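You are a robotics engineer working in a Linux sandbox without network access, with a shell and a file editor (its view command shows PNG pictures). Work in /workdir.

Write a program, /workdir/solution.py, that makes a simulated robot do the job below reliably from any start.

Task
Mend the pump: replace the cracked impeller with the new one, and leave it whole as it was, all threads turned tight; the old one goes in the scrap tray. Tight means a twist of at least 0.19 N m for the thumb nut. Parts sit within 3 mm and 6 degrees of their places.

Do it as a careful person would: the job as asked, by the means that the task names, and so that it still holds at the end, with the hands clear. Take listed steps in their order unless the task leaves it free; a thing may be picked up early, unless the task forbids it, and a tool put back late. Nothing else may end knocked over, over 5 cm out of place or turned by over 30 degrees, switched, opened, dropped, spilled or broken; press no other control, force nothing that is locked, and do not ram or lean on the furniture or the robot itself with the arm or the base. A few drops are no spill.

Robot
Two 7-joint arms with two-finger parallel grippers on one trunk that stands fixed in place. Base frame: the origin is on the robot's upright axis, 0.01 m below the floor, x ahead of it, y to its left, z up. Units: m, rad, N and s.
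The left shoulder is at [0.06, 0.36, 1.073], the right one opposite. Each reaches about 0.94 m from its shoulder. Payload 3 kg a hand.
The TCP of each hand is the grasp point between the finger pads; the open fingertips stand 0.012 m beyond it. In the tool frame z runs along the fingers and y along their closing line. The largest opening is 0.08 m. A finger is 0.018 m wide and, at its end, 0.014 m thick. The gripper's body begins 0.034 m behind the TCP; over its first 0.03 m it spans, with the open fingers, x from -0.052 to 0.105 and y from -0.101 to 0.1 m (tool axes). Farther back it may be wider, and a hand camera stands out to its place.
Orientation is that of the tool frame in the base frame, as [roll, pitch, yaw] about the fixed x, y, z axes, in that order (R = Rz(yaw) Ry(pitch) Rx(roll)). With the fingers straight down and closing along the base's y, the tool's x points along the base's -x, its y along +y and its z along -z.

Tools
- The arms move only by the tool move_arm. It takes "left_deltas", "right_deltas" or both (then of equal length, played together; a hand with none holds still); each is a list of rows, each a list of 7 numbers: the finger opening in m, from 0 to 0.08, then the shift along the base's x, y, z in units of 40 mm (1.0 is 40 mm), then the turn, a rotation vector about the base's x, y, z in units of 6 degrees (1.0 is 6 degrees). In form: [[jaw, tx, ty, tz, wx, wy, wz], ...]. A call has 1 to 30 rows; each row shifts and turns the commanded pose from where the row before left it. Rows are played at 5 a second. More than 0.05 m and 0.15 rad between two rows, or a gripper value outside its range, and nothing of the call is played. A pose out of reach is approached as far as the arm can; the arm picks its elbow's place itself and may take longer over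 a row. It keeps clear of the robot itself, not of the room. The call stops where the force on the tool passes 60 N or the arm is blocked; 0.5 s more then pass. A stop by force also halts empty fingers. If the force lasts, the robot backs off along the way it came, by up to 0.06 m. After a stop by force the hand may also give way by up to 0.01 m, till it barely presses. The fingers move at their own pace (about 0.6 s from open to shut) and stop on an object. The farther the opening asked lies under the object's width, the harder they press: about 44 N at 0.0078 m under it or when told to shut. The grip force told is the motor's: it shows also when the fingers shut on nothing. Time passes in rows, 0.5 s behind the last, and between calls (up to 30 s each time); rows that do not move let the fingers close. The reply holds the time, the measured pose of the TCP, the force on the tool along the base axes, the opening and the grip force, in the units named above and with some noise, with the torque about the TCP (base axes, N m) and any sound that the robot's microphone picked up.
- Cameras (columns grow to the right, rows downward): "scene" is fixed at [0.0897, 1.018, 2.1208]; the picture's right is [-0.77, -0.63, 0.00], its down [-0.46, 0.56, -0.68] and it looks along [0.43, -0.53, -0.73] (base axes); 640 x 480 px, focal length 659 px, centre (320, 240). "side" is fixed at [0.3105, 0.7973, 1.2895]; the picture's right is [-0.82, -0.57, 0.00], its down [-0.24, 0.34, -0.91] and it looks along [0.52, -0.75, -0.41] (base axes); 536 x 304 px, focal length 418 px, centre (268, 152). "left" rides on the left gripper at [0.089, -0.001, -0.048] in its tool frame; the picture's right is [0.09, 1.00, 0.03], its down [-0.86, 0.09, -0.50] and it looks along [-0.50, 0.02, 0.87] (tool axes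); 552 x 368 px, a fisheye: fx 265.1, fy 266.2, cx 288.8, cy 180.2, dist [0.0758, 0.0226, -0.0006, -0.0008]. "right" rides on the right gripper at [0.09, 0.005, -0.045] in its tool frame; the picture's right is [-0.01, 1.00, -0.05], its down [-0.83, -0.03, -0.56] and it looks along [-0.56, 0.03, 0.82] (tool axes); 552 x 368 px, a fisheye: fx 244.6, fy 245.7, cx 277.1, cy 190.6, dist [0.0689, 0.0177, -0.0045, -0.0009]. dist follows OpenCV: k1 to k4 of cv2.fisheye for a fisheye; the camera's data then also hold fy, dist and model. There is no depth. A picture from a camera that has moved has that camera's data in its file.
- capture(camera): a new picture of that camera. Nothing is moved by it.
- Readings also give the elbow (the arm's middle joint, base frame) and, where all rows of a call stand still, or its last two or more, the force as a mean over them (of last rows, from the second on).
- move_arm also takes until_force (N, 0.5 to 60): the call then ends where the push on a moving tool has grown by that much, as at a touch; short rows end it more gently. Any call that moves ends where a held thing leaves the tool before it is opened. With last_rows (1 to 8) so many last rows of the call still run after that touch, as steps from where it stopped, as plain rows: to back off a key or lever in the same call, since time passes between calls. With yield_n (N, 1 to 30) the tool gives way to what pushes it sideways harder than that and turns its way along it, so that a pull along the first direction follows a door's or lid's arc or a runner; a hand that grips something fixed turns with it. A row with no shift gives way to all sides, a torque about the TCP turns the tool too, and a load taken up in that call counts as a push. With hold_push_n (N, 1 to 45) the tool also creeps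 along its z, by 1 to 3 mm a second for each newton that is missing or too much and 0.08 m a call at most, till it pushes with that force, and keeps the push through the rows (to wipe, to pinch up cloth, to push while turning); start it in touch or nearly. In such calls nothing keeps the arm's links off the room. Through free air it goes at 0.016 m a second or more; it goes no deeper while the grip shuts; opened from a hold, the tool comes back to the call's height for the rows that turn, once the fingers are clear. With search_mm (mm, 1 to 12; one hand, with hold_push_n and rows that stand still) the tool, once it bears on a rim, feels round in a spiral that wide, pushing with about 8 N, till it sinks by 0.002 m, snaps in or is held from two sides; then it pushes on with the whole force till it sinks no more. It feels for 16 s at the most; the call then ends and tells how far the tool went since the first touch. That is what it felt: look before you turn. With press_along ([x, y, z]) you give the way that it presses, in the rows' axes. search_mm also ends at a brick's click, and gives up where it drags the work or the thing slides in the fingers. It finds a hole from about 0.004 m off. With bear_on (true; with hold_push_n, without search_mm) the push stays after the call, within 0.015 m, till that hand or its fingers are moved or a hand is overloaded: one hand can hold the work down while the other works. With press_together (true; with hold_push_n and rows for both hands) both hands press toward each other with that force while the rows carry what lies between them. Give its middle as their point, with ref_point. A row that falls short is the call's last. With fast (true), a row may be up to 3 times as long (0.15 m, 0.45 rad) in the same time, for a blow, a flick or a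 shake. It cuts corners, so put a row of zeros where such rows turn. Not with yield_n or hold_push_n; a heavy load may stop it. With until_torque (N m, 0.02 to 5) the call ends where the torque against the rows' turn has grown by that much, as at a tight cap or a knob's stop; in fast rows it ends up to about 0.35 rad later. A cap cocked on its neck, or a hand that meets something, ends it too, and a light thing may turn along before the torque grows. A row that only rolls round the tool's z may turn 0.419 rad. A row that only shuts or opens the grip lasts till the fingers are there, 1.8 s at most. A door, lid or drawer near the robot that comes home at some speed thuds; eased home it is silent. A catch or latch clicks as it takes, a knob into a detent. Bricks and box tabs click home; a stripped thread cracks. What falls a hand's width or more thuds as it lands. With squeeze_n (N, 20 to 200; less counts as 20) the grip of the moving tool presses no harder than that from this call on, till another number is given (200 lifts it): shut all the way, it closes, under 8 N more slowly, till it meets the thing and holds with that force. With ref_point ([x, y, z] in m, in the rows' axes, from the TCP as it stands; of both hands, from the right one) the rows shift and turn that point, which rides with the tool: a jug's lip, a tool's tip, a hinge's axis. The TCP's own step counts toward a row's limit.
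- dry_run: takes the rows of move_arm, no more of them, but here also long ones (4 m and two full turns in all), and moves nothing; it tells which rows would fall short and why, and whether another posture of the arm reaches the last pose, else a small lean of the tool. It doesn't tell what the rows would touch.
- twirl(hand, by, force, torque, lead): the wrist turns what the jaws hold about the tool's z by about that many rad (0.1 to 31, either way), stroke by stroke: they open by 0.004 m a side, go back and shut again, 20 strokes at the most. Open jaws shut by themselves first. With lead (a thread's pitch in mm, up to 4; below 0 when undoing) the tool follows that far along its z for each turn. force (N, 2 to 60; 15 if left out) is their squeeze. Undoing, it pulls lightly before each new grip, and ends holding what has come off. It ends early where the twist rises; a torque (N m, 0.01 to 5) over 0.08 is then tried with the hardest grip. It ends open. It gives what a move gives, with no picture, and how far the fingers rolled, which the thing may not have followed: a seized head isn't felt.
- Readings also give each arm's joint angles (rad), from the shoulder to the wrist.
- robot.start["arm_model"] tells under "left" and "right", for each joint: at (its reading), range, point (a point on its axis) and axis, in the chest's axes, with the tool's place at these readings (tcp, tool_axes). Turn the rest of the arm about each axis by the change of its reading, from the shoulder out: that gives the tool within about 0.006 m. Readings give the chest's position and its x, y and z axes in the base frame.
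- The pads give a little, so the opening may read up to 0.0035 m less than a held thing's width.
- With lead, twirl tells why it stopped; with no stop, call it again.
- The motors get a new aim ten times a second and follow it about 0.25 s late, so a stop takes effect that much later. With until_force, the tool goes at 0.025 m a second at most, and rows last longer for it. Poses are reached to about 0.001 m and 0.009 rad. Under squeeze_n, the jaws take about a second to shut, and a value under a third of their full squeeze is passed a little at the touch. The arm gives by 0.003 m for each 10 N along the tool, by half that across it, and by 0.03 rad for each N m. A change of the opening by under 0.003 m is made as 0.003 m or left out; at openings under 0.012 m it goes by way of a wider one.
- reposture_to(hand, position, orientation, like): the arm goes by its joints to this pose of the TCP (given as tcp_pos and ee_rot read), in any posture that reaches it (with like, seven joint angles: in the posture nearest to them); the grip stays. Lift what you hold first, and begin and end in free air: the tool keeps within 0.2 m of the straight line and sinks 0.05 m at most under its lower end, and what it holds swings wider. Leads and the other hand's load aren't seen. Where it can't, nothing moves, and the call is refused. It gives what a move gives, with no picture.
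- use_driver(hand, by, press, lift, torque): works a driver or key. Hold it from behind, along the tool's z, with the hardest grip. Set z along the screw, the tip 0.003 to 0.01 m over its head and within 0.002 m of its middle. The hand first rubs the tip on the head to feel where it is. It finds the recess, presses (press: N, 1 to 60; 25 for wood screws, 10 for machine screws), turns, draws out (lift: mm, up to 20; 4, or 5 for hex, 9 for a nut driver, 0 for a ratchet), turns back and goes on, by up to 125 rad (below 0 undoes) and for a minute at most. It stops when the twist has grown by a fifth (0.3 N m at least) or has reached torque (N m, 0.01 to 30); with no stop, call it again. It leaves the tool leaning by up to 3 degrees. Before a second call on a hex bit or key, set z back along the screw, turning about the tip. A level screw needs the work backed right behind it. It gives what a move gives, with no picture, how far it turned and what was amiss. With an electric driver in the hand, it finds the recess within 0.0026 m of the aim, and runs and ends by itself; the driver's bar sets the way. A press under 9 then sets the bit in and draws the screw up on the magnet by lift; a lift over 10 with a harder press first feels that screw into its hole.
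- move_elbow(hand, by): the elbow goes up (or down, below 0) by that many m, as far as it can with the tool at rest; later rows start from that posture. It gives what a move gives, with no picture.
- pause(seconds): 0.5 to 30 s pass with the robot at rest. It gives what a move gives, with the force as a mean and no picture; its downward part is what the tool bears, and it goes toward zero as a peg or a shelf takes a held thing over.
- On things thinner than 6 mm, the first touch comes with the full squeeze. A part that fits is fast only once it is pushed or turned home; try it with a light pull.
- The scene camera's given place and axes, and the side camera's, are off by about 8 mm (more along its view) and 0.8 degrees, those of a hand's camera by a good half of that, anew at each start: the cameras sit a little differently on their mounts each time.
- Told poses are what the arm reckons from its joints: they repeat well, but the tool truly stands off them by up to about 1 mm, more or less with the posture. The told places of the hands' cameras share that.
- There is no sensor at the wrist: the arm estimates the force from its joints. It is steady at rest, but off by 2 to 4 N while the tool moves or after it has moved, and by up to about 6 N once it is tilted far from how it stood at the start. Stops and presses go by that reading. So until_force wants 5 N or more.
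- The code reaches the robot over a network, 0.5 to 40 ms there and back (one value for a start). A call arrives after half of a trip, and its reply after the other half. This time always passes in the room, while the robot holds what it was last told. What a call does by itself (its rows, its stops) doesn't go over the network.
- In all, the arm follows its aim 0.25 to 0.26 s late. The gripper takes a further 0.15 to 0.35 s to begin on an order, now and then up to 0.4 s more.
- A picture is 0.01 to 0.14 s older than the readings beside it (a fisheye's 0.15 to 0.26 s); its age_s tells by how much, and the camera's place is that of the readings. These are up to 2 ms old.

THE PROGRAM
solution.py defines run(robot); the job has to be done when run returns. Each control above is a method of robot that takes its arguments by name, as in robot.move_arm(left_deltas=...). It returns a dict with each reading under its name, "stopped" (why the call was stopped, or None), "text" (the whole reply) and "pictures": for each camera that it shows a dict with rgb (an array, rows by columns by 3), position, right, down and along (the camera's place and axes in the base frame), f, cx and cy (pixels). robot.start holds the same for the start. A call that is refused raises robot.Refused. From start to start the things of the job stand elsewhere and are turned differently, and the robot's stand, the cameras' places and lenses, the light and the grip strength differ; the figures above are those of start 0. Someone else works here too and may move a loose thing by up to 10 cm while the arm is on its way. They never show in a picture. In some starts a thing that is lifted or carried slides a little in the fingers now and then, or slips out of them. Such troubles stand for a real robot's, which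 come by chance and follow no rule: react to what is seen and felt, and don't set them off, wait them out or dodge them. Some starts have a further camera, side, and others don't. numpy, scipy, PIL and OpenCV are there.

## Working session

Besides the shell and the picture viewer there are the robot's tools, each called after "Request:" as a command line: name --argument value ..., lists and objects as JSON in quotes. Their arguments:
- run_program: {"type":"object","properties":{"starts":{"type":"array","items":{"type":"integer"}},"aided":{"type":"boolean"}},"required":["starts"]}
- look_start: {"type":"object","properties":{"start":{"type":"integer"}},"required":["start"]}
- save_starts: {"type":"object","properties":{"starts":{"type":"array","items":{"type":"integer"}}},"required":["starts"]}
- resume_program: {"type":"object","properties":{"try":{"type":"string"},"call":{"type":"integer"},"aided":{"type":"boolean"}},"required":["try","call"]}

Start 0 reads:
t: 0.0
left_tcp_pos: [0.477, 0.32, 1.0639]
left_ee_rot: [3.141, 0.0, -3.142]
left_force: [0.2, -0.1, -0.1]
left_wrist_torque: [0.02, 0.0, -0.01]
left_width: 0.0799
left_grip_force: 0.0
left_joint angles: [0.047, -0.382, 0.047, 2.492, 0.021, 1.031, 0.08]
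left_elbow: [0.0179, 0.3581, 1.397]
right_tcp_pos: [0.4052, -0.065, 1.0648]
right_ee_rot: [3.141, 0.0, -3.142]
right_force: [0.1, 0.1, 0.3]
right_wrist_torque: [-0.03, -0.01, 0.01]
right_width: 0.0799
right_grip_force: 0.0
right_joint angles: [0.546, -0.276, 0.154, 2.386, 0.049, 1.028, 0.668]
right_elbow: [0.0473, -0.353, 1.399]
chest position: [-0.0, -0.0, 1.073]
chest axes: [[1.0, 0.0, 0.0], [0.0, 1.0, 0.0], [0.0, 0.0, 1.0]]
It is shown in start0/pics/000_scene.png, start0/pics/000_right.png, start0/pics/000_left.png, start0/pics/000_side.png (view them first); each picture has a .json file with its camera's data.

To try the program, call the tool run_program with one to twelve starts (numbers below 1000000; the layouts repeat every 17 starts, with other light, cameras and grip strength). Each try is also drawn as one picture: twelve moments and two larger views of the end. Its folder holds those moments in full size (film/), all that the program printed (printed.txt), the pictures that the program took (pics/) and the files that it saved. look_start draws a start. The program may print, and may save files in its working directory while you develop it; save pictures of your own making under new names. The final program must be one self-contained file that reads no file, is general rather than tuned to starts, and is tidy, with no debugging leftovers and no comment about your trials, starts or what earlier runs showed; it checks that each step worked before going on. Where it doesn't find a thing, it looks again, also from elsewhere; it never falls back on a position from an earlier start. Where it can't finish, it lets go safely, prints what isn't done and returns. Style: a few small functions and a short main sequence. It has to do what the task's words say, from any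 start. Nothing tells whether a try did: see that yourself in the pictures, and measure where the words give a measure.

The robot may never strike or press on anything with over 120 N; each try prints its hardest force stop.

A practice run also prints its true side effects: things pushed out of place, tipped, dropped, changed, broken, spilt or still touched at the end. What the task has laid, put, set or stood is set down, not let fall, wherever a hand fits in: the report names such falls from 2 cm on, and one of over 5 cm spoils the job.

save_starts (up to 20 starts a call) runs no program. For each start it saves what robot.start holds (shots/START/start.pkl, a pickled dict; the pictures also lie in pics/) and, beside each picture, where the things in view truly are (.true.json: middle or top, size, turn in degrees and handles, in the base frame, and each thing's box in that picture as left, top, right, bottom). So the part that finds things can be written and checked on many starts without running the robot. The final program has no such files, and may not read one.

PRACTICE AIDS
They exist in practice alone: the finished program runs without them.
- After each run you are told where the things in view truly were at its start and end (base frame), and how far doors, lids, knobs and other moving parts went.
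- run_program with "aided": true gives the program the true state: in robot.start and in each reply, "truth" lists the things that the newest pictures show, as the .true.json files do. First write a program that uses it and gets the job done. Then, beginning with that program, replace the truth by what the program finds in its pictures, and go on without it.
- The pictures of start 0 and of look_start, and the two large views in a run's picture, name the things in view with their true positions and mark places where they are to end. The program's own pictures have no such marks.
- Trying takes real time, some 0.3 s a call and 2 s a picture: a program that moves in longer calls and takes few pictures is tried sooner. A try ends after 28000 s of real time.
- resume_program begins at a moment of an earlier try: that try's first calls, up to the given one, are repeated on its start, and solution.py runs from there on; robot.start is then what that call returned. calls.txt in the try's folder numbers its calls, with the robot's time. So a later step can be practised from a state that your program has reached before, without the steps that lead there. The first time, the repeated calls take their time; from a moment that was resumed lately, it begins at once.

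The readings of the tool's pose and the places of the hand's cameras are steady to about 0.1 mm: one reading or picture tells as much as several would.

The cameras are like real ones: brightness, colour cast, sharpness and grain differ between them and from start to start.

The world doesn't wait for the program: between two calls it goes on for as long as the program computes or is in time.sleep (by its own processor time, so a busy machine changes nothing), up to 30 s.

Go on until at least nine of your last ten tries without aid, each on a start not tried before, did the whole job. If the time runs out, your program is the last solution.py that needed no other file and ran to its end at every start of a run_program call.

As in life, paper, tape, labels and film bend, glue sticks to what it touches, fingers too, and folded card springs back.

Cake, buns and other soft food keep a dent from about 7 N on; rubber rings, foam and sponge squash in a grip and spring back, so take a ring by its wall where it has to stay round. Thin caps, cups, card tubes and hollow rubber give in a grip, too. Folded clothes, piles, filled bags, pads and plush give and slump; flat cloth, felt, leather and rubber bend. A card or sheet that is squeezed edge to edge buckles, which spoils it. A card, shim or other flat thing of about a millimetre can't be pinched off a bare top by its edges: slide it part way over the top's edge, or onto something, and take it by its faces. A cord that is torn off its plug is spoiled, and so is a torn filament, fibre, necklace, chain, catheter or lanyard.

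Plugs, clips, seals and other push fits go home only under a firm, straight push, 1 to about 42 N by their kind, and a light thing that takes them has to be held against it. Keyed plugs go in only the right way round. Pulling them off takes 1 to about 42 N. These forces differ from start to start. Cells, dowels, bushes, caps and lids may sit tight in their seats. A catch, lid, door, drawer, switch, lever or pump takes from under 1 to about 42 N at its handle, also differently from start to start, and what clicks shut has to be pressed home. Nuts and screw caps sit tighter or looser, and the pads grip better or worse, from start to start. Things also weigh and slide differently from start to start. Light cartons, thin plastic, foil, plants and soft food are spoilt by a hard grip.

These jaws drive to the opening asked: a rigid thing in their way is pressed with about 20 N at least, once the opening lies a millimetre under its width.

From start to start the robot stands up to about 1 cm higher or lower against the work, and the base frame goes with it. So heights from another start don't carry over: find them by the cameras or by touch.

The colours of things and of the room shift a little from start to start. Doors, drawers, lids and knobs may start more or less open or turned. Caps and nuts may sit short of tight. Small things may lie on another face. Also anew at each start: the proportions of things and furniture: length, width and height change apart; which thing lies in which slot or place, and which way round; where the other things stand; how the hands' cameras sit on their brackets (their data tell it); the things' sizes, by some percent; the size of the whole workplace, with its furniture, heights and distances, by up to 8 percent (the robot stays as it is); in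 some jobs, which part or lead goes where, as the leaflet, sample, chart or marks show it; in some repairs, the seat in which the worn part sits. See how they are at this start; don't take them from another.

```bash
cd /workdir && ls -laR . | head -60 && for f in start0/pics/*.json; do echo $f; cat $f; echo; done; nproc; free -g; python3 -V; pip list 2>/dev/null
```

```text
.:
total 16
drwxr-xr-x  4 agent agent 4096 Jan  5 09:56 .
drwxr-xr-x 22 root  root  4096 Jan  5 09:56 ..
drwxr-xr-x  2 agent agent 4096 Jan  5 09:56 pics
drwxr-xr-x  3 agent agent 4096 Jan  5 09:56 start0

./pics:
total 8
drwxr-xr-x 2 agent agent 4096 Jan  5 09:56 .
drwxr-xr-x 4 agent agent 4096 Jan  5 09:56 ..

./start0:
total 12
drwxr-xr-x 3 agent agent 4096 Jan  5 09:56 .
drwxr-xr-x 4 agent agent 4096 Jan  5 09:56 ..
drwxr-xr-x 2 agent agent 4096 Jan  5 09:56 pics

./start0/pics:
total 1388
drwxr-xr-x 2 agent agent   4096 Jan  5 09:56 .
drwxr-xr-x 3 agent agent   4096 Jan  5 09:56 ..
-rw-r--r-- 1 agent agent    275 Jan  1  1970 000_left.json
-rw-r--r-- 1 agent agent 238569 Jan  1  1970 000_left.png
-rw-r--r-- 1 agent agent    274 Jan  1  1970 000_right.json
-rw-r--r-- 1 agent agent 291775 Jan  1  1970 000_right.png
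-rw-r--r-- 1 agent agent    197 Jan  1  1970 000_scene.json
-rw-r--r-- 1 agent agent 565511 Jan  1  1970 000_scene.png
-rw-r--r-- 1 agent agent    199 Jan  1  1970 000_side.json
-rw-r--r-- 1 agent agent 290709 Jan  1  1970 000_side.png
start0/pics/000_left.json
{"position": [0.3867, 0.3202, 1.1111], "right": [-0.0881, 0.9958, -0.0255], "down": [0.8627, 0.089, 0.4978], "along": [0.4979, 0.0219, -0.8669], "f": 265.1, "cx": 288.8, "cy": 180.2, "fy": 266.2, "dist": [0.0758, 0.0226, -0.0006, -0.0008], "model": "fisheye", "age_s": 0.165}
start0/pics/000_right.json
{"position": [0.3149, -0.0605, 1.1095], "right": [0.0068, 0.999, 0.046], "down": [0.8253, -0.0316, 0.5637], "along": [0.5646, 0.0342, -0.8246], "f": 244.6, "cx": 277.1, "cy": 190.6, "fy": 245.7, "dist": [0.0689, 0.0177, -0.0045, -0.0009], "model": "fisheye", "age_s": 0.183}
start0/pics/000_scene.json
{"position": [0.0897, 1.018, 2.1208], "right": [-0.7744, -0.6327, 0.0], "down": [-0.461, 0.5642, -0.6849], "along": [0.4333, -0.5304, -0.7286], "f": 659.4, "cx": 320.0, "cy": 240.0, "age_s": 0.075}
start0/pics/000_side.json
{"position": [0.3105, 0.7973, 1.2895], "right": [-0.8187, -0.5742, 0.0], "down": [-0.2376, 0.3388, -0.9104], "along": [0.5228, -0.7453, -0.4138], "f": 417.6, "cx": 268.0, "cy": 152.0, "age_s": 0.108}
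2
               total        used        free      shared  buff/cache   available
Mem:               3           0           3           0           0           3
Swap:              0           0           0
Python 3.13.15
```

View /workdir/start0/pics/000_scene.png

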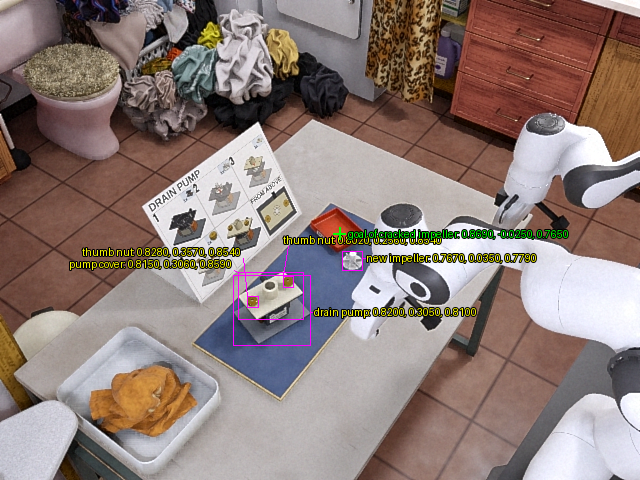

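View /workdir/start0/pics/000_right.png

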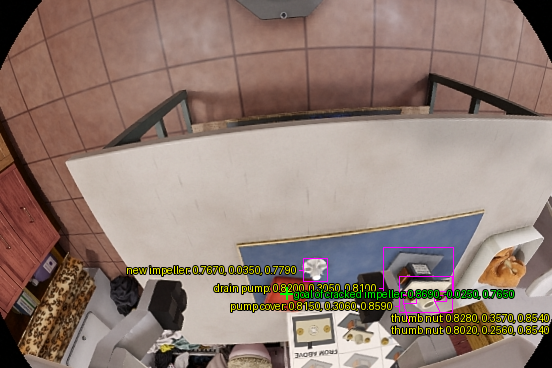

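View /workdir/start0/pics/000_left.png

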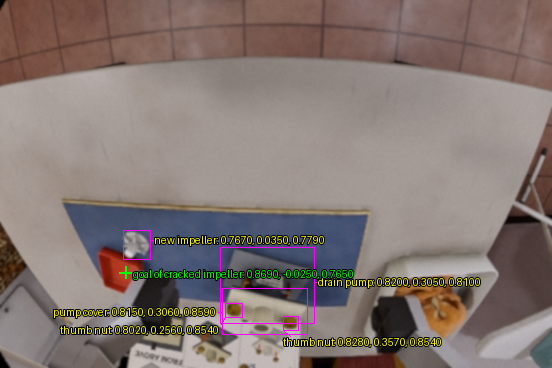

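View /workdir/start0/pics/000_side.png

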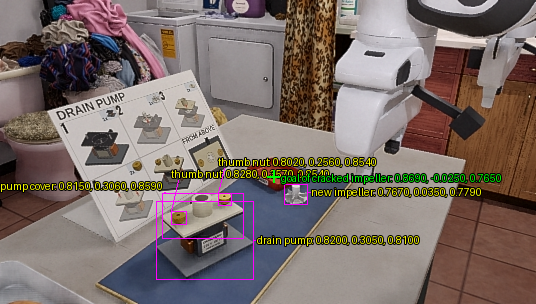

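Request:
save_starts --starts '[0,1,2,3,4,5,6,7,8,9,10,11,12,13,14,15,16]'

```text
shots/0: start.pkl, pics/000_scene.true.json, pics/000_right.true.json, pics/000_left.true.json, pics/000_side.true.json
shots/1: start.pkl, pics/000_scene.true.json, pics/000_right.true.json, pics/000_left.true.json, pics/000_side.true.json
shots/2: start.pkl, pics/000_scene.true.json, pics/000_right.true.json, pics/000_left.true.json, pics/000_side.true.json
shots/3: start.pkl, pics/000_scene.true.json, pics/000_right.true.json, pics/000_left.true.json, pics/000_side.true.json
shots/4: start.pkl, pics/000_scene.true.json, pics/000_right.true.json, pics/000_left.true.json, pics/000_side.true.json
shots/5: start.pkl, pics/000_scene.true.json, pics/000_right.true.json, pics/000_left.true.json, pics/000_side.true.json
shots/6: start.pkl, pics/000_scene.true.json, pics/000_right.true.json, pics/000_left.true.json, pics/000_side.true.json
shots/7: start.pkl, pics/000_scene.true.json, pics/000_right.true.json, pics/000_left.true.json, pics/000_side.true.json
shots/8: start.pkl, pics/000_scene.true.json, pics/000_right.true.json, pics/000_left.true.json, pics/000_side.true.json
shots/9: start.pkl, pics/000_scene.true.json, pics/000_right.true.json, pics/000_left.true.json, pics/000_side.true.json
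shots/10: start.pkl, pics/000_scene.true.json, pics/000_right.true.json, pics/000_left.true.json, pics/000_side.true.json
shots/11: start.pkl, pics/000_scene.true.json, pics/000_right.true.json, pics/000_left.true.json, pics/000_side.true.json
shots/12: start.pkl, pics/000_scene.true.json, pics/000_right.true.json, pics/000_left.true.json, pics/000_side.true.json
shots/13: start.pkl, pics/000_scene.true.json, pics/000_right.true.json, pics/000_left.true.json, pics/000_side.true.json
shots/14: start.pkl, pics/000_scene.true.json, pics/000_right.true.json, pics/000_left.true.json, pics/000_side.true.json
shots/15: start.pkl, pics/000_scene.true.json, pics/000_right.true.json, pics/000_left.true.json, pics/000_side.true.json
shots/16: start.pkl, pics/000_scene.true.json, pics/000_right.true.json, pics/000_left.true.json, pics/000_side.true.json
```

```bash
cd /workdir && ls -R shots/0 && cat shots/0/pics/000_scene.true.json && python3 -c "
import pickle,numpy as np, cv2, scipy
print(cv2.__version__, scipy.__version__, np.__version__)
d=pickle.load(open('shots/0/start.pkl','rb'))
for k,v in d.items():
    if k=='pictures':
        for c,p in v.items(): print(c,{a:(b if a!='rgb' else b.shape) for a,b in p.items()})
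    else: print(k,repr(v))
"; python3 -c "import matplotlib; print(matplotlib.__version__)"; python3 -c "import torch"; python3 -c "import sklearn"; which gcc
```

```text
shots/0:
pics
start.pkl

shots/0/pics:
000_left.json
000_left.png
000_left.true.json
000_right.json
000_right.png
000_right.true.json
000_scene.json
000_scene.png
000_scene.true.json
000_side.json
000_side.png
000_side.true.json
{"time_s": 0.0, "things": [{"name": "drain pump", "centre": [0.82, 0.305, 0.81], "size": [0.157, 0.129, 0.098], "yaw": -104.0, "tilt": 0, "foot_top_z": [0.761, 0.859], "box": [233, 275, 310, 345]}, {"name": "new impeller", "centre": [0.767, 0.035, 0.779], "size": [0.055, 0.055, 0.036], "yaw": -75.0, "tilt": 0, "foot_top_z": [0.761, 0.797], "box": [342, 251, 362, 270]}, {"name": "pump cover", "centre": [0.815, 0.306, 0.859], "size": [0.134, 0.083, 0.038], "yaw": -104.0, "tilt": 0, "foot_top_z": [0.84, 0.878], "box": [238, 272, 303, 319]}, {"name": "thumb nut", "centre": [0.828, 0.357, 0.854], "size": [0.026, 0.026, 0.016], "yaw": -104.0, "tilt": 0, "foot_top_z": [0.846, 0.862], "box": [247, 296, 258, 307]}, {"name": "thumb nut", "centre": [0.802, 0.256, 0.854], "size": [0.026, 0.026, 0.016], "yaw": -104.0, "tilt": 0, "foot_top_z": [0.846, 0.862], "box": [283, 276, 293, 287]}, {"name": "scrap tray", "top": [0.869, -0.025, 0.765], "size": [0.122, 0.094], "yaw": 166.0}]}4.12.0 1.16.1 2.3.5
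stopped None
text 't: 0.0\nleft_tcp_pos: [0.477, 0.32, 1.0639]\nleft_ee_rot: [3.141, 0.0, -3.142]\nleft_force: [0.2, -0.1, -0.1]\nleft_wrist_torque: [0.02, 0.0, -0.01]\nleft_width: 0.0799\nleft_grip_force: 0.0\nleft_joint angles: [0.047, -0.382, 0.047, 2.492, 0.021, 1.031, 0.08]\nleft_elbow: [0.0179, 0.3581, 1.397]\nright_tcp_pos: [0.4052, -0.065, 1.0648]\nright_ee_rot: [3.141, 0.0, -3.142]\nright_force: [0.1, 0.1, 0.3]\nright_wrist_torque: [-0.03, -0.01, 0.01]\nright_width: 0.0799\nright_grip_force: 0.0\nright_joint angles: [0.546, -0.276, 0.154, 2.386, 0.049, 1.028, 0.668]\nright_elbow: [0.0473, -0.353, 1.399]\nchest position: [-0.0, -0.0, 1.073]\nchest axes: [[1.0, 0.0, 0.0], [0.0, 1.0, 0.0], [0.0, 0.0, 1.0]]'
t 0.0
left_tcp_pos [0.477, 0.32, 1.0639]
left_ee_rot [3.141, 0.0, -3.142]
left_force [0.2, -0.1, -0.1]
left_wrist_torque [0.02, 0.0, -0.01]
left_width 0.0799
left_grip_force 0.0
left_joint angles [0.047, -0.382, 0.047, 2.492, 0.021, 1.031, 0.08]
left_elbow [0.0179, 0.3581, 1.397]
right_tcp_pos [0.4052, -0.065, 1.0648]
right_ee_rot [3.141, 0.0, -3.142]
right_force [0.1, 0.1, 0.3]
right_wrist_torque [-0.03, -0.01, 0.01]
right_width 0.0799
right_grip_force 0.0
right_joint angles [0.546, -0.276, 0.154, 2.386, 0.049, 1.028, 0.668]
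right_elbow [0.0473, -0.353, 1.399]
chest position [-0.0, -0.0, 1.073]
chest axes [[1.0, 0.0, 0.0], [0.0, 1.0, 0.0], [0.0, 0.0, 1.0]]
scene {'position': array([0.0897, 1.018 , 2.1208]), 'right': array([-0.7744, -0.6327,  0.    ]), 'down': array([-0.461 ,  0.5642, -0.6849]), 'along': array([ 0.4333, -0.5304, -0.7286]), 'f': 659.4, 'cx': 320.0, 'cy': 240.0, 'age_s': 0.075, 'rgb': (480, 640, 3)}
right {'position': array([ 0.3149, -0.0605,  1.1095]), 'right': array([0.0068, 0.999 , 0.046 ]), 'down': array([ 0.8253, -0.0316,  0.5637]), 'along': array([ 0.5646,  0.0342, -0.8246]), 'f': 244.6, 'cx': 277.1, 'cy': 190.6, 'fy': 245.7, 'dist': array([ 0.0689,  0.0177, -0.0045, -0.0009]), 'model': 'fisheye', 'age_s': 0.183, 'rgb': (368, 552, 3)}
left {'position': array([0.3867, 0.3202, 1.1111]), 'right': array([-0.0881,  0.9958, -0.0255]), 'down': array([0.8627, 0.089 , 0.4978]), 'along': array([ 0.4979,  0.0219, -0.8669]), 'f': 265.1, 'cx': 288.8, 'cy': 180.2, 'fy': 266.2, 'dist': array([ 0.0758,  0.0226, -0.0006, -0.0008]), 'model': 'fisheye', 'age_s': 0.165, 'rgb': (368, 552, 3)}
side {'position': array([0.3105, 0.7973, 1.2895]), 'right': array([-0.8187, -0.5742,  0.    ]), 'down': array([-0.2376,  0.3388, -0.9104]), 'along': array([ 0.5228, -0.7453, -0.4138]), 'f': 417.6, 'cx': 268.0, 'cy': 152.0, 'age_s': 0.108, 'rgb': (304, 536, 3)}
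arm_model {'left': {'at': [0.04643, -0.38258, 0.04677, 2.49181, 0.02042, 1.03149, 0.07941], 'range': [[-2.86234, 2.86234], [-1.72788, 1.72788], [-2.86234, 2.86234], [0.10472, 3.03687], [-2.86234, 2.86234], [-0.57596, 3.12414], [-3.64774, 2.07694]], 'point': [[0.06, 0.36, 0.0], [0.06, 0.36, 0.0], [-0.0578, 0.3655, 0.2932], [0.0183, 0.3581, 0.3239], [0.389, 0.3269, 0.1977], [0.389, 0.3269, 0.1977], [0.4768, 0.3199, 0.0908]], 'axis': [[0.0, 0.0, -1.0], [0.0465, 0.9989, 0.0], [0.3729, -0.0174, -0.9277], [0.0898, 0.9958, 0.0175], [-0.8557, 0.0682, 0.513], [0.0794, 0.9968, -0.0001], [-0.0005, 0.0001, 1.0]], 'slides': [False, False, False, False, False, False, False], 'tcp': [0.4768, 0.3198, -0.0092], 'tool_axes': [[-1.0, 0.0, -0.0005], [0.0, 1.0, -0.0001], [0.0005, -0.0001, -1.0]]}, 'right': {'at': [0.54611, -0.27506, 0.15307, 2.38534, 0.04869, 1.02835, 0.66829], 'range': [[-2.86234, 2.86234], [-1.72788, 1.72788], [-2.86234, 2.86234], [0.10472, 3.03687], [-2.86234, 2.86234], [-0.57596, 3.12414], [-3.64774, 2.07694]], 'point': [[0.06, -0.36, 0.0], [0.06, -0.36, 0.0], [-0.0134, -0.4046, 0.3041], [0.0472, -0.3531, 0.3263], [0.3362, -0.1197, 0.1988], [0.3362, -0.1197, 0.1988], [0.4053, -0.0651, 0.0918]], 'axis': [[0.0, 0.0, 1.0], [-0.5193, 0.8546, 0.0], [-0.2322, -0.1411, 0.9624], [-0.6387, 0.7683, -0.0414], [0.6722, 0.531, -0.5159], [-0.6197, 0.7848, 0.0003], [0.0002, 0.0005, -1.0]], 'slides': [False, False, False, False, False, False, False], 'tcp': [0.4053, -0.065, -0.0082], 'tool_axes': [[-1.0, -0.0001, -0.0002], [-0.0001, 1.0, 0.0005], [0.0002, 0.0005, -1.0]]}}Traceback (most recent call last):
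  File "<string>", line 1, in <module>
    import matplotlib; print(matplotlib.__version__)
    ^^^^^^^^^^^^^^^^^
ModuleNotFoundError: No module named 'matplotlib'
Traceback (most recent call last):
  File "<string>", line 1, in <module>
    import torch
ModuleNotFoundError: No module named 'torch'
Traceback (most recent call last):
  File "<string>", line 1, in <module>
    import sklearn
ModuleNotFoundError: No module named 'sklearn'
which: no gcc in (/usr/local/sbin:/usr/local/bin:/usr/sbin:/usr/bin:/sbin:/bin)
```

```bash
cd /workdir && cat > /tmp/list.py <<'EOF'
import json,pickle,sys,glob
import numpy as np
from PIL import Image
for s in range(17):
    d=pickle.load(open(f'shots/{s}/start.pkl','rb'))
    things={}
    for f in glob.glob(f'shots/{s}/pics/*.true.json'):
        for t in json.load(open(f))['things']:
            things[(t['name'],tuple(t.get('centre',t.get('top'))))]=t
    print('start',s,list(d['pictures']),d['left_tcp_pos'],d['right_tcp_pos'],d['chest position'], d['pictures']['scene']['position'])
    for k in sorted(things):
        t=things[k]; print('   ',t['name'],t.get('centre',t.get('top')),t['size'],t['yaw'],t.get('tilt'),t.get('foot_top_z'))
EOF
python3 /tmp/list.py
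python3 - <<'EOF'
import pickle,numpy as np
from PIL import Image
import os
os.makedirs('/workdir/v',exist_ok=True)
for cam in ['scene']:
    ims=[pickle.load(open(f'/workdir/shots/{s}/start.pkl','rb'))['pictures'][cam]['rgb'] for s in range(17)]
    ims.append(ims[0]*0)
    for k in range(3):
        g=np.vstack([np.hstack(ims[k*6+r*3:k*6+r*3+3]) for r in range(2)])
        Image.fromarray(g).save(f'/workdir/v/{cam}{k}.png')
EOF
```

```text
start 0 ['scene', 'right', 'left', 'side'] [0.477, 0.32, 1.0639] [0.4052, -0.065, 1.0648] [-0.0, -0.0, 1.073] [0.0897 1.018  2.1208]
    drain pump [0.82, 0.305, 0.81] [0.157, 0.129, 0.098] -104.0 0 [0.761, 0.859]
    new impeller [0.767, 0.035, 0.779] [0.055, 0.055, 0.036] -75.0 0 [0.761, 0.797]
    pump cover [0.815, 0.306, 0.859] [0.134, 0.083, 0.038] -104.0 0 [0.84, 0.878]
    scrap tray [0.869, -0.025, 0.765] [0.122, 0.094] 166.0 None None
    thumb nut [0.802, 0.256, 0.854] [0.026, 0.026, 0.016] -104.0 0 [0.846, 0.862]
    thumb nut [0.828, 0.357, 0.854] [0.026, 0.026, 0.016] -104.0 0 [0.846, 0.862]
start 1 ['scene', 'right', 'left', 'side'] [0.4448, 0.3104, 1.1235] [0.6322, -0.0192, 1.1262] [-0.0, 0.0002, 1.0729] [1.4191 0.4522 1.821 ]
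    blue work board [0.676, 0.241, 0.794] [0.584, 0.262, 0.009] -80.0 0 [0.789, 0.798]
    drain pump [0.704, 0.273, 0.847] [0.158, 0.129, 0.098] -51.0 0 [0.798, 0.896]
    new impeller [0.649, 0.066, 0.816] [0.055, 0.055, 0.036] 11.0 0 [0.798, 0.834]
    pump cover [0.7, 0.269, 0.896] [0.134, 0.083, 0.038] -51.0 0 [0.877, 0.915]
    scrap tray [0.748, 0.051, 0.802] [0.105, 0.09] -86.0 None None
    scrap tray [0.748, 0.051, 0.811] [0.111, 0.096, 0.027] -86.0 0 [0.798, 0.825]
    thumb nut [0.667, 0.31, 0.891] [0.026, 0.026, 0.016] -51.0 0 [0.883, 0.899]
    thumb nut [0.732, 0.228, 0.891] [0.026, 0.026, 0.016] -51.0 0 [0.883, 0.899]
start 2 ['scene', 'right', 'left', 'side'] [0.4243, 0.2932, 1.1394] [0.408, -0.0468, 1.0687] [0.0, -0.0001, 1.0729] [ 0.5511 -0.4902  1.5212]
    drain pump [0.804, 0.262, 0.837] [0.148, 0.121, 0.098] -119.0 0 [0.788, 0.886]
    new impeller [0.655, 0.153, 0.796] [0.052, 0.052, 0.036] 49.0 0 [0.778, 0.814]
    pump cover [0.8, 0.264, 0.886] [0.126, 0.078, 0.038] -119.0 0 [0.867, 0.905]
    scrap tray [0.91, 0.036, 0.792] [0.12, 0.093] 116.0 None None
    thumb nut [0.776, 0.221, 0.881] [0.024, 0.024, 0.016] -119.0 0 [0.873, 0.889]
    thumb nut [0.823, 0.307, 0.881] [0.024, 0.024, 0.016] -119.0 0 [0.873, 0.889]
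start 3 ['scene', 'right', 'left', 'side'] [0.4841, 0.2604, 1.1535] [0.5475, -0.2152, 1.1349] [-0.0001, 0.0001, 1.0731] [0.4179 0.6915 1.9876]
    drain pump [0.794, 0.102, 0.865] [0.163, 0.134, 0.103] -129.0 0 [0.813, 0.917]
    new impeller [0.634, 0.001, 0.83] [0.057, 0.057, 0.038] -56.0 17 [0.801, 0.86]
    pump cover [0.79, 0.105, 0.917] [0.139, 0.086, 0.04] -129.0 0 [0.897, 0.937]
    scrap tray [0.822, -0.082, 0.817] [0.121, 0.087] -69.0 None None
    scrap tray [0.822, -0.082, 0.826] [0.127, 0.093, 0.025] -69.0 0 [0.813, 0.839]
    thumb nut [0.756, 0.063, 0.911] [0.026, 0.026, 0.017] -129.0 0 [0.903, 0.92]
    thumb nut [0.824, 0.147, 0.911] [0.026, 0.026, 0.017] -129.0 0 [0.903, 0.92]
start 4 ['scene', 'right', 'left', 'side'] [0.4843, 0.1816, 1.0718] [0.6206, -0.2573, 1.116] [-0.0002, 0.0001, 1.073] [0.4715 0.6432 1.4734]
    drain pump [0.793, 0.087, 0.828] [0.152, 0.125, 0.1] -70.0 0 [0.778, 0.878]
    new impeller [0.745, -0.125, 0.796] [0.053, 0.053, 0.037] 33.0 0 [0.778, 0.815]
    pump cover [0.788, 0.085, 0.878] [0.13, 0.08, 0.038] -70.0 0 [0.859, 0.897]
    scrap tray [0.841, -0.166, 0.782] [0.121, 0.088] -92.0 None None
    scrap tray [0.841, -0.166, 0.79] [0.127, 0.093, 0.024] -92.0 0 [0.778, 0.802]
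    thumb nut [0.77, 0.133, 0.873] [0.025, 0.025, 0.016] -70.0 0 [0.864, 0.881]
    thumb nut [0.805, 0.038, 0.873] [0.025, 0.025, 0.016] -70.0 0 [0.864, 0.881]
start 5 ['scene', 'right', 'left', 'side'] [0.6126, 0.2668, 1.0753] [0.5812, -0.1889, 1.1474] [0.0002, -0.0001, 1.0731] [ 1.1587 -0.3612  1.5345]
    blue work board [0.747, -0.023, 0.8] [0.59, 0.264, 0.01] -100.0 0 [0.795, 0.804]
    drain pump [0.765, 0.057, 0.853] [0.156, 0.128, 0.097] -113.0 0 [0.804, 0.902]
    new impeller [0.608, -0.065, 0.822] [0.055, 0.055, 0.036] 151.0 0 [0.804, 0.84]
    pump cover [0.76, 0.059, 0.902] [0.133, 0.082, 0.037] -113.0 0 [0.883, 0.92]
    scrap tray [0.759, -0.205, 0.809] [0.107, 0.088] 56.0 None None
    scrap tray [0.759, -0.205, 0.818] [0.112, 0.094, 0.027] 56.0 0 [0.804, 0.831]
    thumb nut [0.739, 0.012, 0.896] [0.025, 0.025, 0.016] -113.0 0 [0.889, 0.904]
    thumb nut [0.78, 0.107, 0.896] [0.025, 0.025, 0.016] -113.0 0 [0.889, 0.904]
start 6 ['scene', 'right', 'left', 'side'] [0.5192, 0.3956, 1.0636] [0.5875, -0.104, 1.0774] [0.0001, -0.0001, 1.0732] [0.329  0.6681 1.8781]
    drain pump [0.778, 0.219, 0.802] [0.165, 0.135, 0.099] -114.0 0 [0.752, 0.851]
    new impeller [0.773, 0.007, 0.77] [0.058, 0.058, 0.036] -2.0 0 [0.752, 0.788]
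    pump cover [0.772, 0.221, 0.851] [0.141, 0.087, 0.038] -114.0 0 [0.832, 0.87]
    scrap tray [0.884, 0.029, 0.756] [0.122, 0.091] 85.0 None None
    thumb nut [0.75, 0.171, 0.846] [0.027, 0.027, 0.016] -114.0 0 [0.838, 0.854]
    thumb nut [0.795, 0.271, 0.846] [0.027, 0.027, 0.016] -114.0 0 [0.838, 0.854]
start 7 ['scene', 'right', 'left', 'side'] [0.4776, 0.4599, 1.1543] [0.5859, -0.1027, 1.0826] [-0.0, 0.0, 1.073] [ 0.6148 -0.56    1.3688]
    drain pump [0.794, 0.323, 0.802] [0.171, 0.14, 0.102] -101.0 0 [0.751, 0.853]
    new impeller [0.653, 0.006, 0.76] [0.06, 0.06, 0.037] -162.0 0 [0.742, 0.779]
    pump cover [0.788, 0.324, 0.853] [0.146, 0.09, 0.039] -101.0 0 [0.834, 0.873]
    scrap tray [0.831, 0.13, 0.756] [0.115, 0.09] 15.0 None None
    thumb nut [0.778, 0.269, 0.848] [0.028, 0.028, 0.017] -101.0 0 [0.84, 0.856]
    thumb nut [0.799, 0.38, 0.848] [0.028, 0.028, 0.017] -101.0 0 [0.84, 0.856]
start 8 ['scene', 'right', 'left', 'side'] [0.6524, 0.1246, 1.0622] [0.4577, -0.3406, 1.1309] [0.0002, -0.0002, 1.073] [ 0.3179 -0.7732  1.8805]
    blue work board [0.795, -0.08, 0.789] [0.595, 0.27, 0.009] -99.0 0 [0.784, 0.794]
    drain pump [0.787, -0.102, 0.844] [0.166, 0.136, 0.1] -65.0 0 [0.794, 0.893]
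    new impeller [0.692, -0.247, 0.812] [0.058, 0.058, 0.037] -80.0 0 [0.794, 0.83]
    pump cover [0.782, -0.105, 0.893] [0.141, 0.087, 0.038] -65.0 0 [0.874, 0.913]
    scrap tray [0.812, -0.29, 0.797] [0.11, 0.091] 50.0 None None
    thumb nut [0.759, -0.055, 0.888] [0.027, 0.027, 0.016] -65.0 0 [0.88, 0.896]
    thumb nut [0.805, -0.155, 0.888] [0.027, 0.027, 0.016] -65.0 0 [0.88, 0.896]
start 9 ['scene', 'right', 'left', 'side'] [0.5118, 0.2104, 1.0928] [0.5536, -0.2992, 1.1187] [-0.0001, -0.0001, 1.0729] [0.2974 0.5757 1.8604]
    drain pump [0.768, -0.013, 0.851] [0.158, 0.129, 0.103] -73.0 0 [0.799, 0.902]
    new impeller [0.656, -0.246, 0.818] [0.055, 0.055, 0.038] -167.0 0 [0.799, 0.837]
    pump cover [0.763, -0.014, 0.902] [0.134, 0.083, 0.04] -73.0 0 [0.882, 0.922]
    scrap tray [0.807, -0.249, 0.803] [0.123, 0.094] -102.0 None None
    scrap tray [0.807, -0.249, 0.811] [0.129, 0.1, 0.024] -102.0 0 [0.799, 0.823]
    thumb nut [0.748, 0.036, 0.897] [0.026, 0.026, 0.017] -73.0 0 [0.888, 0.905]
    thumb nut [0.778, -0.064, 0.897] [0.026, 0.026, 0.017] -73.0 0 [0.888, 0.905]
start 10 ['scene', 'right', 'left', 'side'] [0.6042, 0.1417, 1.0949] [0.5313, -0.3116, 1.0591] [-0.0001, -0.0002, 1.0729] [ 0.6046 -0.6816  1.5392]
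    drain pump [0.809, -0.068, 0.786] [0.15, 0.123, 0.097] -60.0 0 [0.738, 0.835]
    new impeller [0.74, -0.265, 0.756] [0.053, 0.053, 0.036] 158.0 0 [0.738, 0.773]Traceback (most recent call last):
  File "/tmp/list.py", line 12, in <module>
    t=things[k]; print('   ',t['name'],t.get('centre',t.get('top')),t['size'],t['yaw'],t.get('tilt'),t.get('foot_top_z'))
                                                                    ~^^^^^^^^
KeyError: 'size'
```

```bash
cd /workdir && sed -i "s/t\['size'\],t\['yaw'\]/t.get('size'),t.get('yaw')/; s/range(17)/range(10,17)/" /tmp/list.py && python3 /tmp/list.py; cat shots/10/pics/000_scene.true.json; ls v
```

```text
start 10 ['scene', 'right', 'left', 'side'] [0.6042, 0.1417, 1.0949] [0.5313, -0.3116, 1.0591] [-0.0001, -0.0002, 1.0729] [ 0.6046 -0.6816  1.5392]
    drain pump [0.809, -0.068, 0.786] [0.15, 0.123, 0.097] -60.0 0 [0.738, 0.835]
    new impeller [0.74, -0.265, 0.756] [0.053, 0.053, 0.036] 158.0 0 [0.738, 0.773]
    orange t-shirt [0.839, 0.335, 0.764] None None None None
    pump cover [0.804, -0.071, 0.835] [0.128, 0.079, 0.037] -60.0 0 [0.816, 0.854]
    scrap tray [0.94, -0.296, 0.742] [0.114, 0.088] -157.0 None None
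    thumb nut [0.78, -0.028, 0.83] [0.024, 0.024, 0.016] -60.0 0 [0.822, 0.838]
    thumb nut [0.829, -0.114, 0.83] [0.024, 0.024, 0.016] -60.0 0 [0.822, 0.838]
start 11 ['scene', 'right', 'left', 'side'] [0.5017, 0.4066, 1.1002] [0.5721, -0.0327, 1.029] [-0.0, 0.0, 1.0731] [ 0.5095 -0.415   1.4892]
    blue work board [0.792, 0.157, 0.726] [0.582, 0.268, 0.01] -84.0 0 [0.722, 0.731]
    drain pump [0.735, 0.276, 0.78] [0.152, 0.125, 0.098] -98.0 0 [0.731, 0.829]
    new impeller [0.736, 0.052, 0.749] [0.053, 0.053, 0.036] -40.0 0 [0.731, 0.767]
    pump cover [0.73, 0.277, 0.829] [0.129, 0.08, 0.038] -98.0 0 [0.81, 0.848]
    scrap tray [0.87, -0.043, 0.735] [0.114, 0.09] -141.0 None None
    scrap tray [0.87, -0.043, 0.744] [0.12, 0.096, 0.025] -141.0 0 [0.731, 0.756]
    thumb nut [0.723, 0.227, 0.824] [0.025, 0.025, 0.016] -98.0 0 [0.816, 0.832]
    thumb nut [0.737, 0.327, 0.824] [0.025, 0.025, 0.016] -98.0 0 [0.816, 0.832]
start 12 ['scene', 'right', 'left', 'side'] [0.4652, 0.4648, 1.1729] [0.6268, -0.0171, 1.1146] [-0.0001, -0.0, 1.0729] [ 0.8449 -0.3485  1.5887]
    blue work board [0.701, 0.246, 0.806] [0.597, 0.268, 0.01] -76.0 0 [0.801, 0.811]
    drain pump [0.668, 0.273, 0.862] [0.172, 0.141, 0.102] -59.0 0 [0.811, 0.913]
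    new impeller [0.586, 0.038, 0.825] [0.06, 0.06, 0.037] 133.0 11 [0.799, 0.851]
    pump cover [0.662, 0.27, 0.913] [0.146, 0.09, 0.039] -59.0 0 [0.893, 0.933]
    scrap tray [0.809, 0.085, 0.815] [0.112, 0.09] -95.0 None None
    scrap tray [0.809, 0.085, 0.824] [0.118, 0.096, 0.026] -95.0 0 [0.811, 0.837]
    thumb nut [0.633, 0.319, 0.908] [0.028, 0.028, 0.017] -59.0 0 [0.899, 0.916]
    thumb nut [0.692, 0.222, 0.908] [0.028, 0.028, 0.017] -59.0 0 [0.899, 0.916]
start 13 ['scene', 'right', 'left', 'side'] [0.4761, 0.3468, 1.0889] [0.5094, -0.1784, 1.0582] [-0.0001, 0.0001, 1.0729] [0.6305 0.6068 1.5769]
    cracked impeller [0.803, 0.179, 0.813] [0.058, 0.058, 0.036] -100.0 0 [0.795, 0.831]
    drain pump [0.809, 0.178, 0.785] [0.166, 0.136, 0.1] -100.0 0 [0.735, 0.835]
    new impeller [0.678, -0.023, 0.753] [0.058, 0.058, 0.036] 137.0 0 [0.735, 0.771]
    pump cover [0.803, 0.179, 0.835] [0.141, 0.087, 0.038] -100.0 0 [0.816, 0.854]
    scrap tray [0.838, -0.126, 0.739] [0.116, 0.088] -128.0 None None
    thumb nut [0.794, 0.125, 0.83] [0.027, 0.027, 0.016] -100.0 0 [0.821, 0.838]
    thumb nut [0.813, 0.233, 0.83] [0.027, 0.027, 0.016] -100.0 0 [0.821, 0.838]
start 14 ['scene', 'right', 'left', 'side'] [0.592, 0.2256, 1.094] [0.6098, -0.2057, 1.1184] [0.0, 0.0001, 1.073] [0.4494 0.7461 1.7581]
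    blue work board [0.77, 0.0, 0.802] [0.619, 0.266, 0.01] -98.0 0 [0.797, 0.807]
    drain pump [0.811, 0.096, 0.856] [0.16, 0.131, 0.098] -107.0 0 [0.807, 0.905]
    new impeller [0.76, -0.068, 0.825] [0.056, 0.056, 0.036] 68.0 0 [0.807, 0.843]
    pump cover [0.806, 0.098, 0.905] [0.136, 0.084, 0.038] -107.0 0 [0.886, 0.924]
    scrap tray [0.817, -0.188, 0.811] [0.111, 0.089] -105.0 None None
    scrap tray [0.817, -0.188, 0.82] [0.117, 0.095, 0.027] -105.0 0 [0.807, 0.833]
    thumb nut [0.79, 0.047, 0.9] [0.026, 0.026, 0.016] -107.0 0 [0.892, 0.908]
    thumb nut [0.821, 0.149, 0.9] [0.026, 0.026, 0.016] -107.0 0 [0.892, 0.908]
start 15 ['scene', 'right', 'left', 'side'] [0.5671, 0.376, 1.0905] [0.5992, -0.132, 1.1381] [-0.0, -0.0, 1.0729] [ 0.9475 -0.515   1.8782]
    blue work board [0.758, 0.259, 0.778] [0.585, 0.267, 0.01] -77.0 0 [0.773, 0.783]
    drain pump [0.796, 0.253, 0.833] [0.161, 0.132, 0.099] -56.0 0 [0.783, 0.883]
    new impeller [0.686, 0.119, 0.802] [0.056, 0.056, 0.036] -41.0 0 [0.783, 0.82]
    pump cover [0.791, 0.25, 0.883] [0.137, 0.085, 0.038] -56.0 0 [0.864, 0.902]
    scrap tray [0.872, 0.092, 0.788] [0.116, 0.092] 111.0 None None
    thumb nut [0.761, 0.294, 0.877] [0.026, 0.026, 0.016] -56.0 0 [0.869, 0.886]
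    thumb nut [0.821, 0.206, 0.877] [0.026, 0.026, 0.016] -56.0 0 [0.869, 0.886]
start 16 ['scene', 'right', 'left', 'side'] [0.4872, 0.3372, 1.0843] [0.521, -0.1263, 0.9926] [0.0002, -0.0001, 1.0729] [0.2301 0.9275 1.5923]
    drain pump [0.855, 0.247, 0.766] [0.15, 0.123, 0.102] -98.0 0 [0.715, 0.817]
    new impeller [0.722, 0.124, 0.734] [0.053, 0.053, 0.037] 91.0 0 [0.715, 0.752]
    pump cover [0.85, 0.247, 0.817] [0.128, 0.079, 0.039] -98.0 0 [0.797, 0.837]
    scrap tray [0.886, -0.064, 0.72] [0.112, 0.089] -152.0 None None
    thumb nut [0.843, 0.198, 0.812] [0.024, 0.024, 0.017] -98.0 0 [0.803, 0.82]
    thumb nut [0.857, 0.297, 0.812] [0.024, 0.024, 0.017] -98.0 0 [0.803, 0.82]
{"time_s": 0.0, "things": [{"name": "drain pump", "centre": [0.809, -0.068, 0.786], "size": [0.15, 0.123, 0.097], "yaw": -60.0, "tilt": 0, "foot_top_z": [0.738, 0.835], "box": [267, 225, 387, 332]}, {"name": "new impeller", "centre": [0.74, -0.265, 0.756], "size": [0.053, 0.053, 0.036], "yaw": 158.0, "tilt": 0, "foot_top_z": [0.738, 0.773], "box": [308, 382, 347, 420]}, {"name": "pump cover", "centre": [0.804, -0.071, 0.835], "size": [0.128, 0.079, 0.037], "yaw": -60.0, "tilt": 0, "foot_top_z": [0.816, 0.854], "box": [277, 214, 377, 289]}, {"name": "thumb nut", "centre": [0.78, -0.028, 0.83], "size": [0.024, 0.024, 0.016], "yaw": -60.0, "tilt": 0, "foot_top_z": [0.822, 0.838], "box": [293, 219, 310, 236]}, {"name": "thumb nut", "centre": [0.829, -0.114, 0.83], "size": [0.024, 0.024, 0.016], "yaw": -60.0, "tilt": 0, "foot_top_z": [0.822, 0.838], "box": [344, 252, 361, 269]}, {"name": "scrap tray", "top": [0.94, -0.296, 0.742], "size": [0.114, 0.088], "yaw": -157.0}, {"name": "orange t-shirt", "centre": [0.839, 0.335, 0.764], "corners": [[0.943, 0.407, 0.74], [0.86, 0.441, 0.734], [0.758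, 0.243, 0.735], [0.813, 0.225, 0.736]], "top_z": 0.843, "own_corners": [[0.862, 0.258, 0.733], [0.837, 0.327, 0.733], [0.924, 0.405, 0.733], [0.777, 0.264, 0.733]], "lies_open": 0.2, "neck": [0.842, 0.422, 0.737], "box": [232, 78, 329, 161]}]}scene0.png
scene1.png
scene2.png
```

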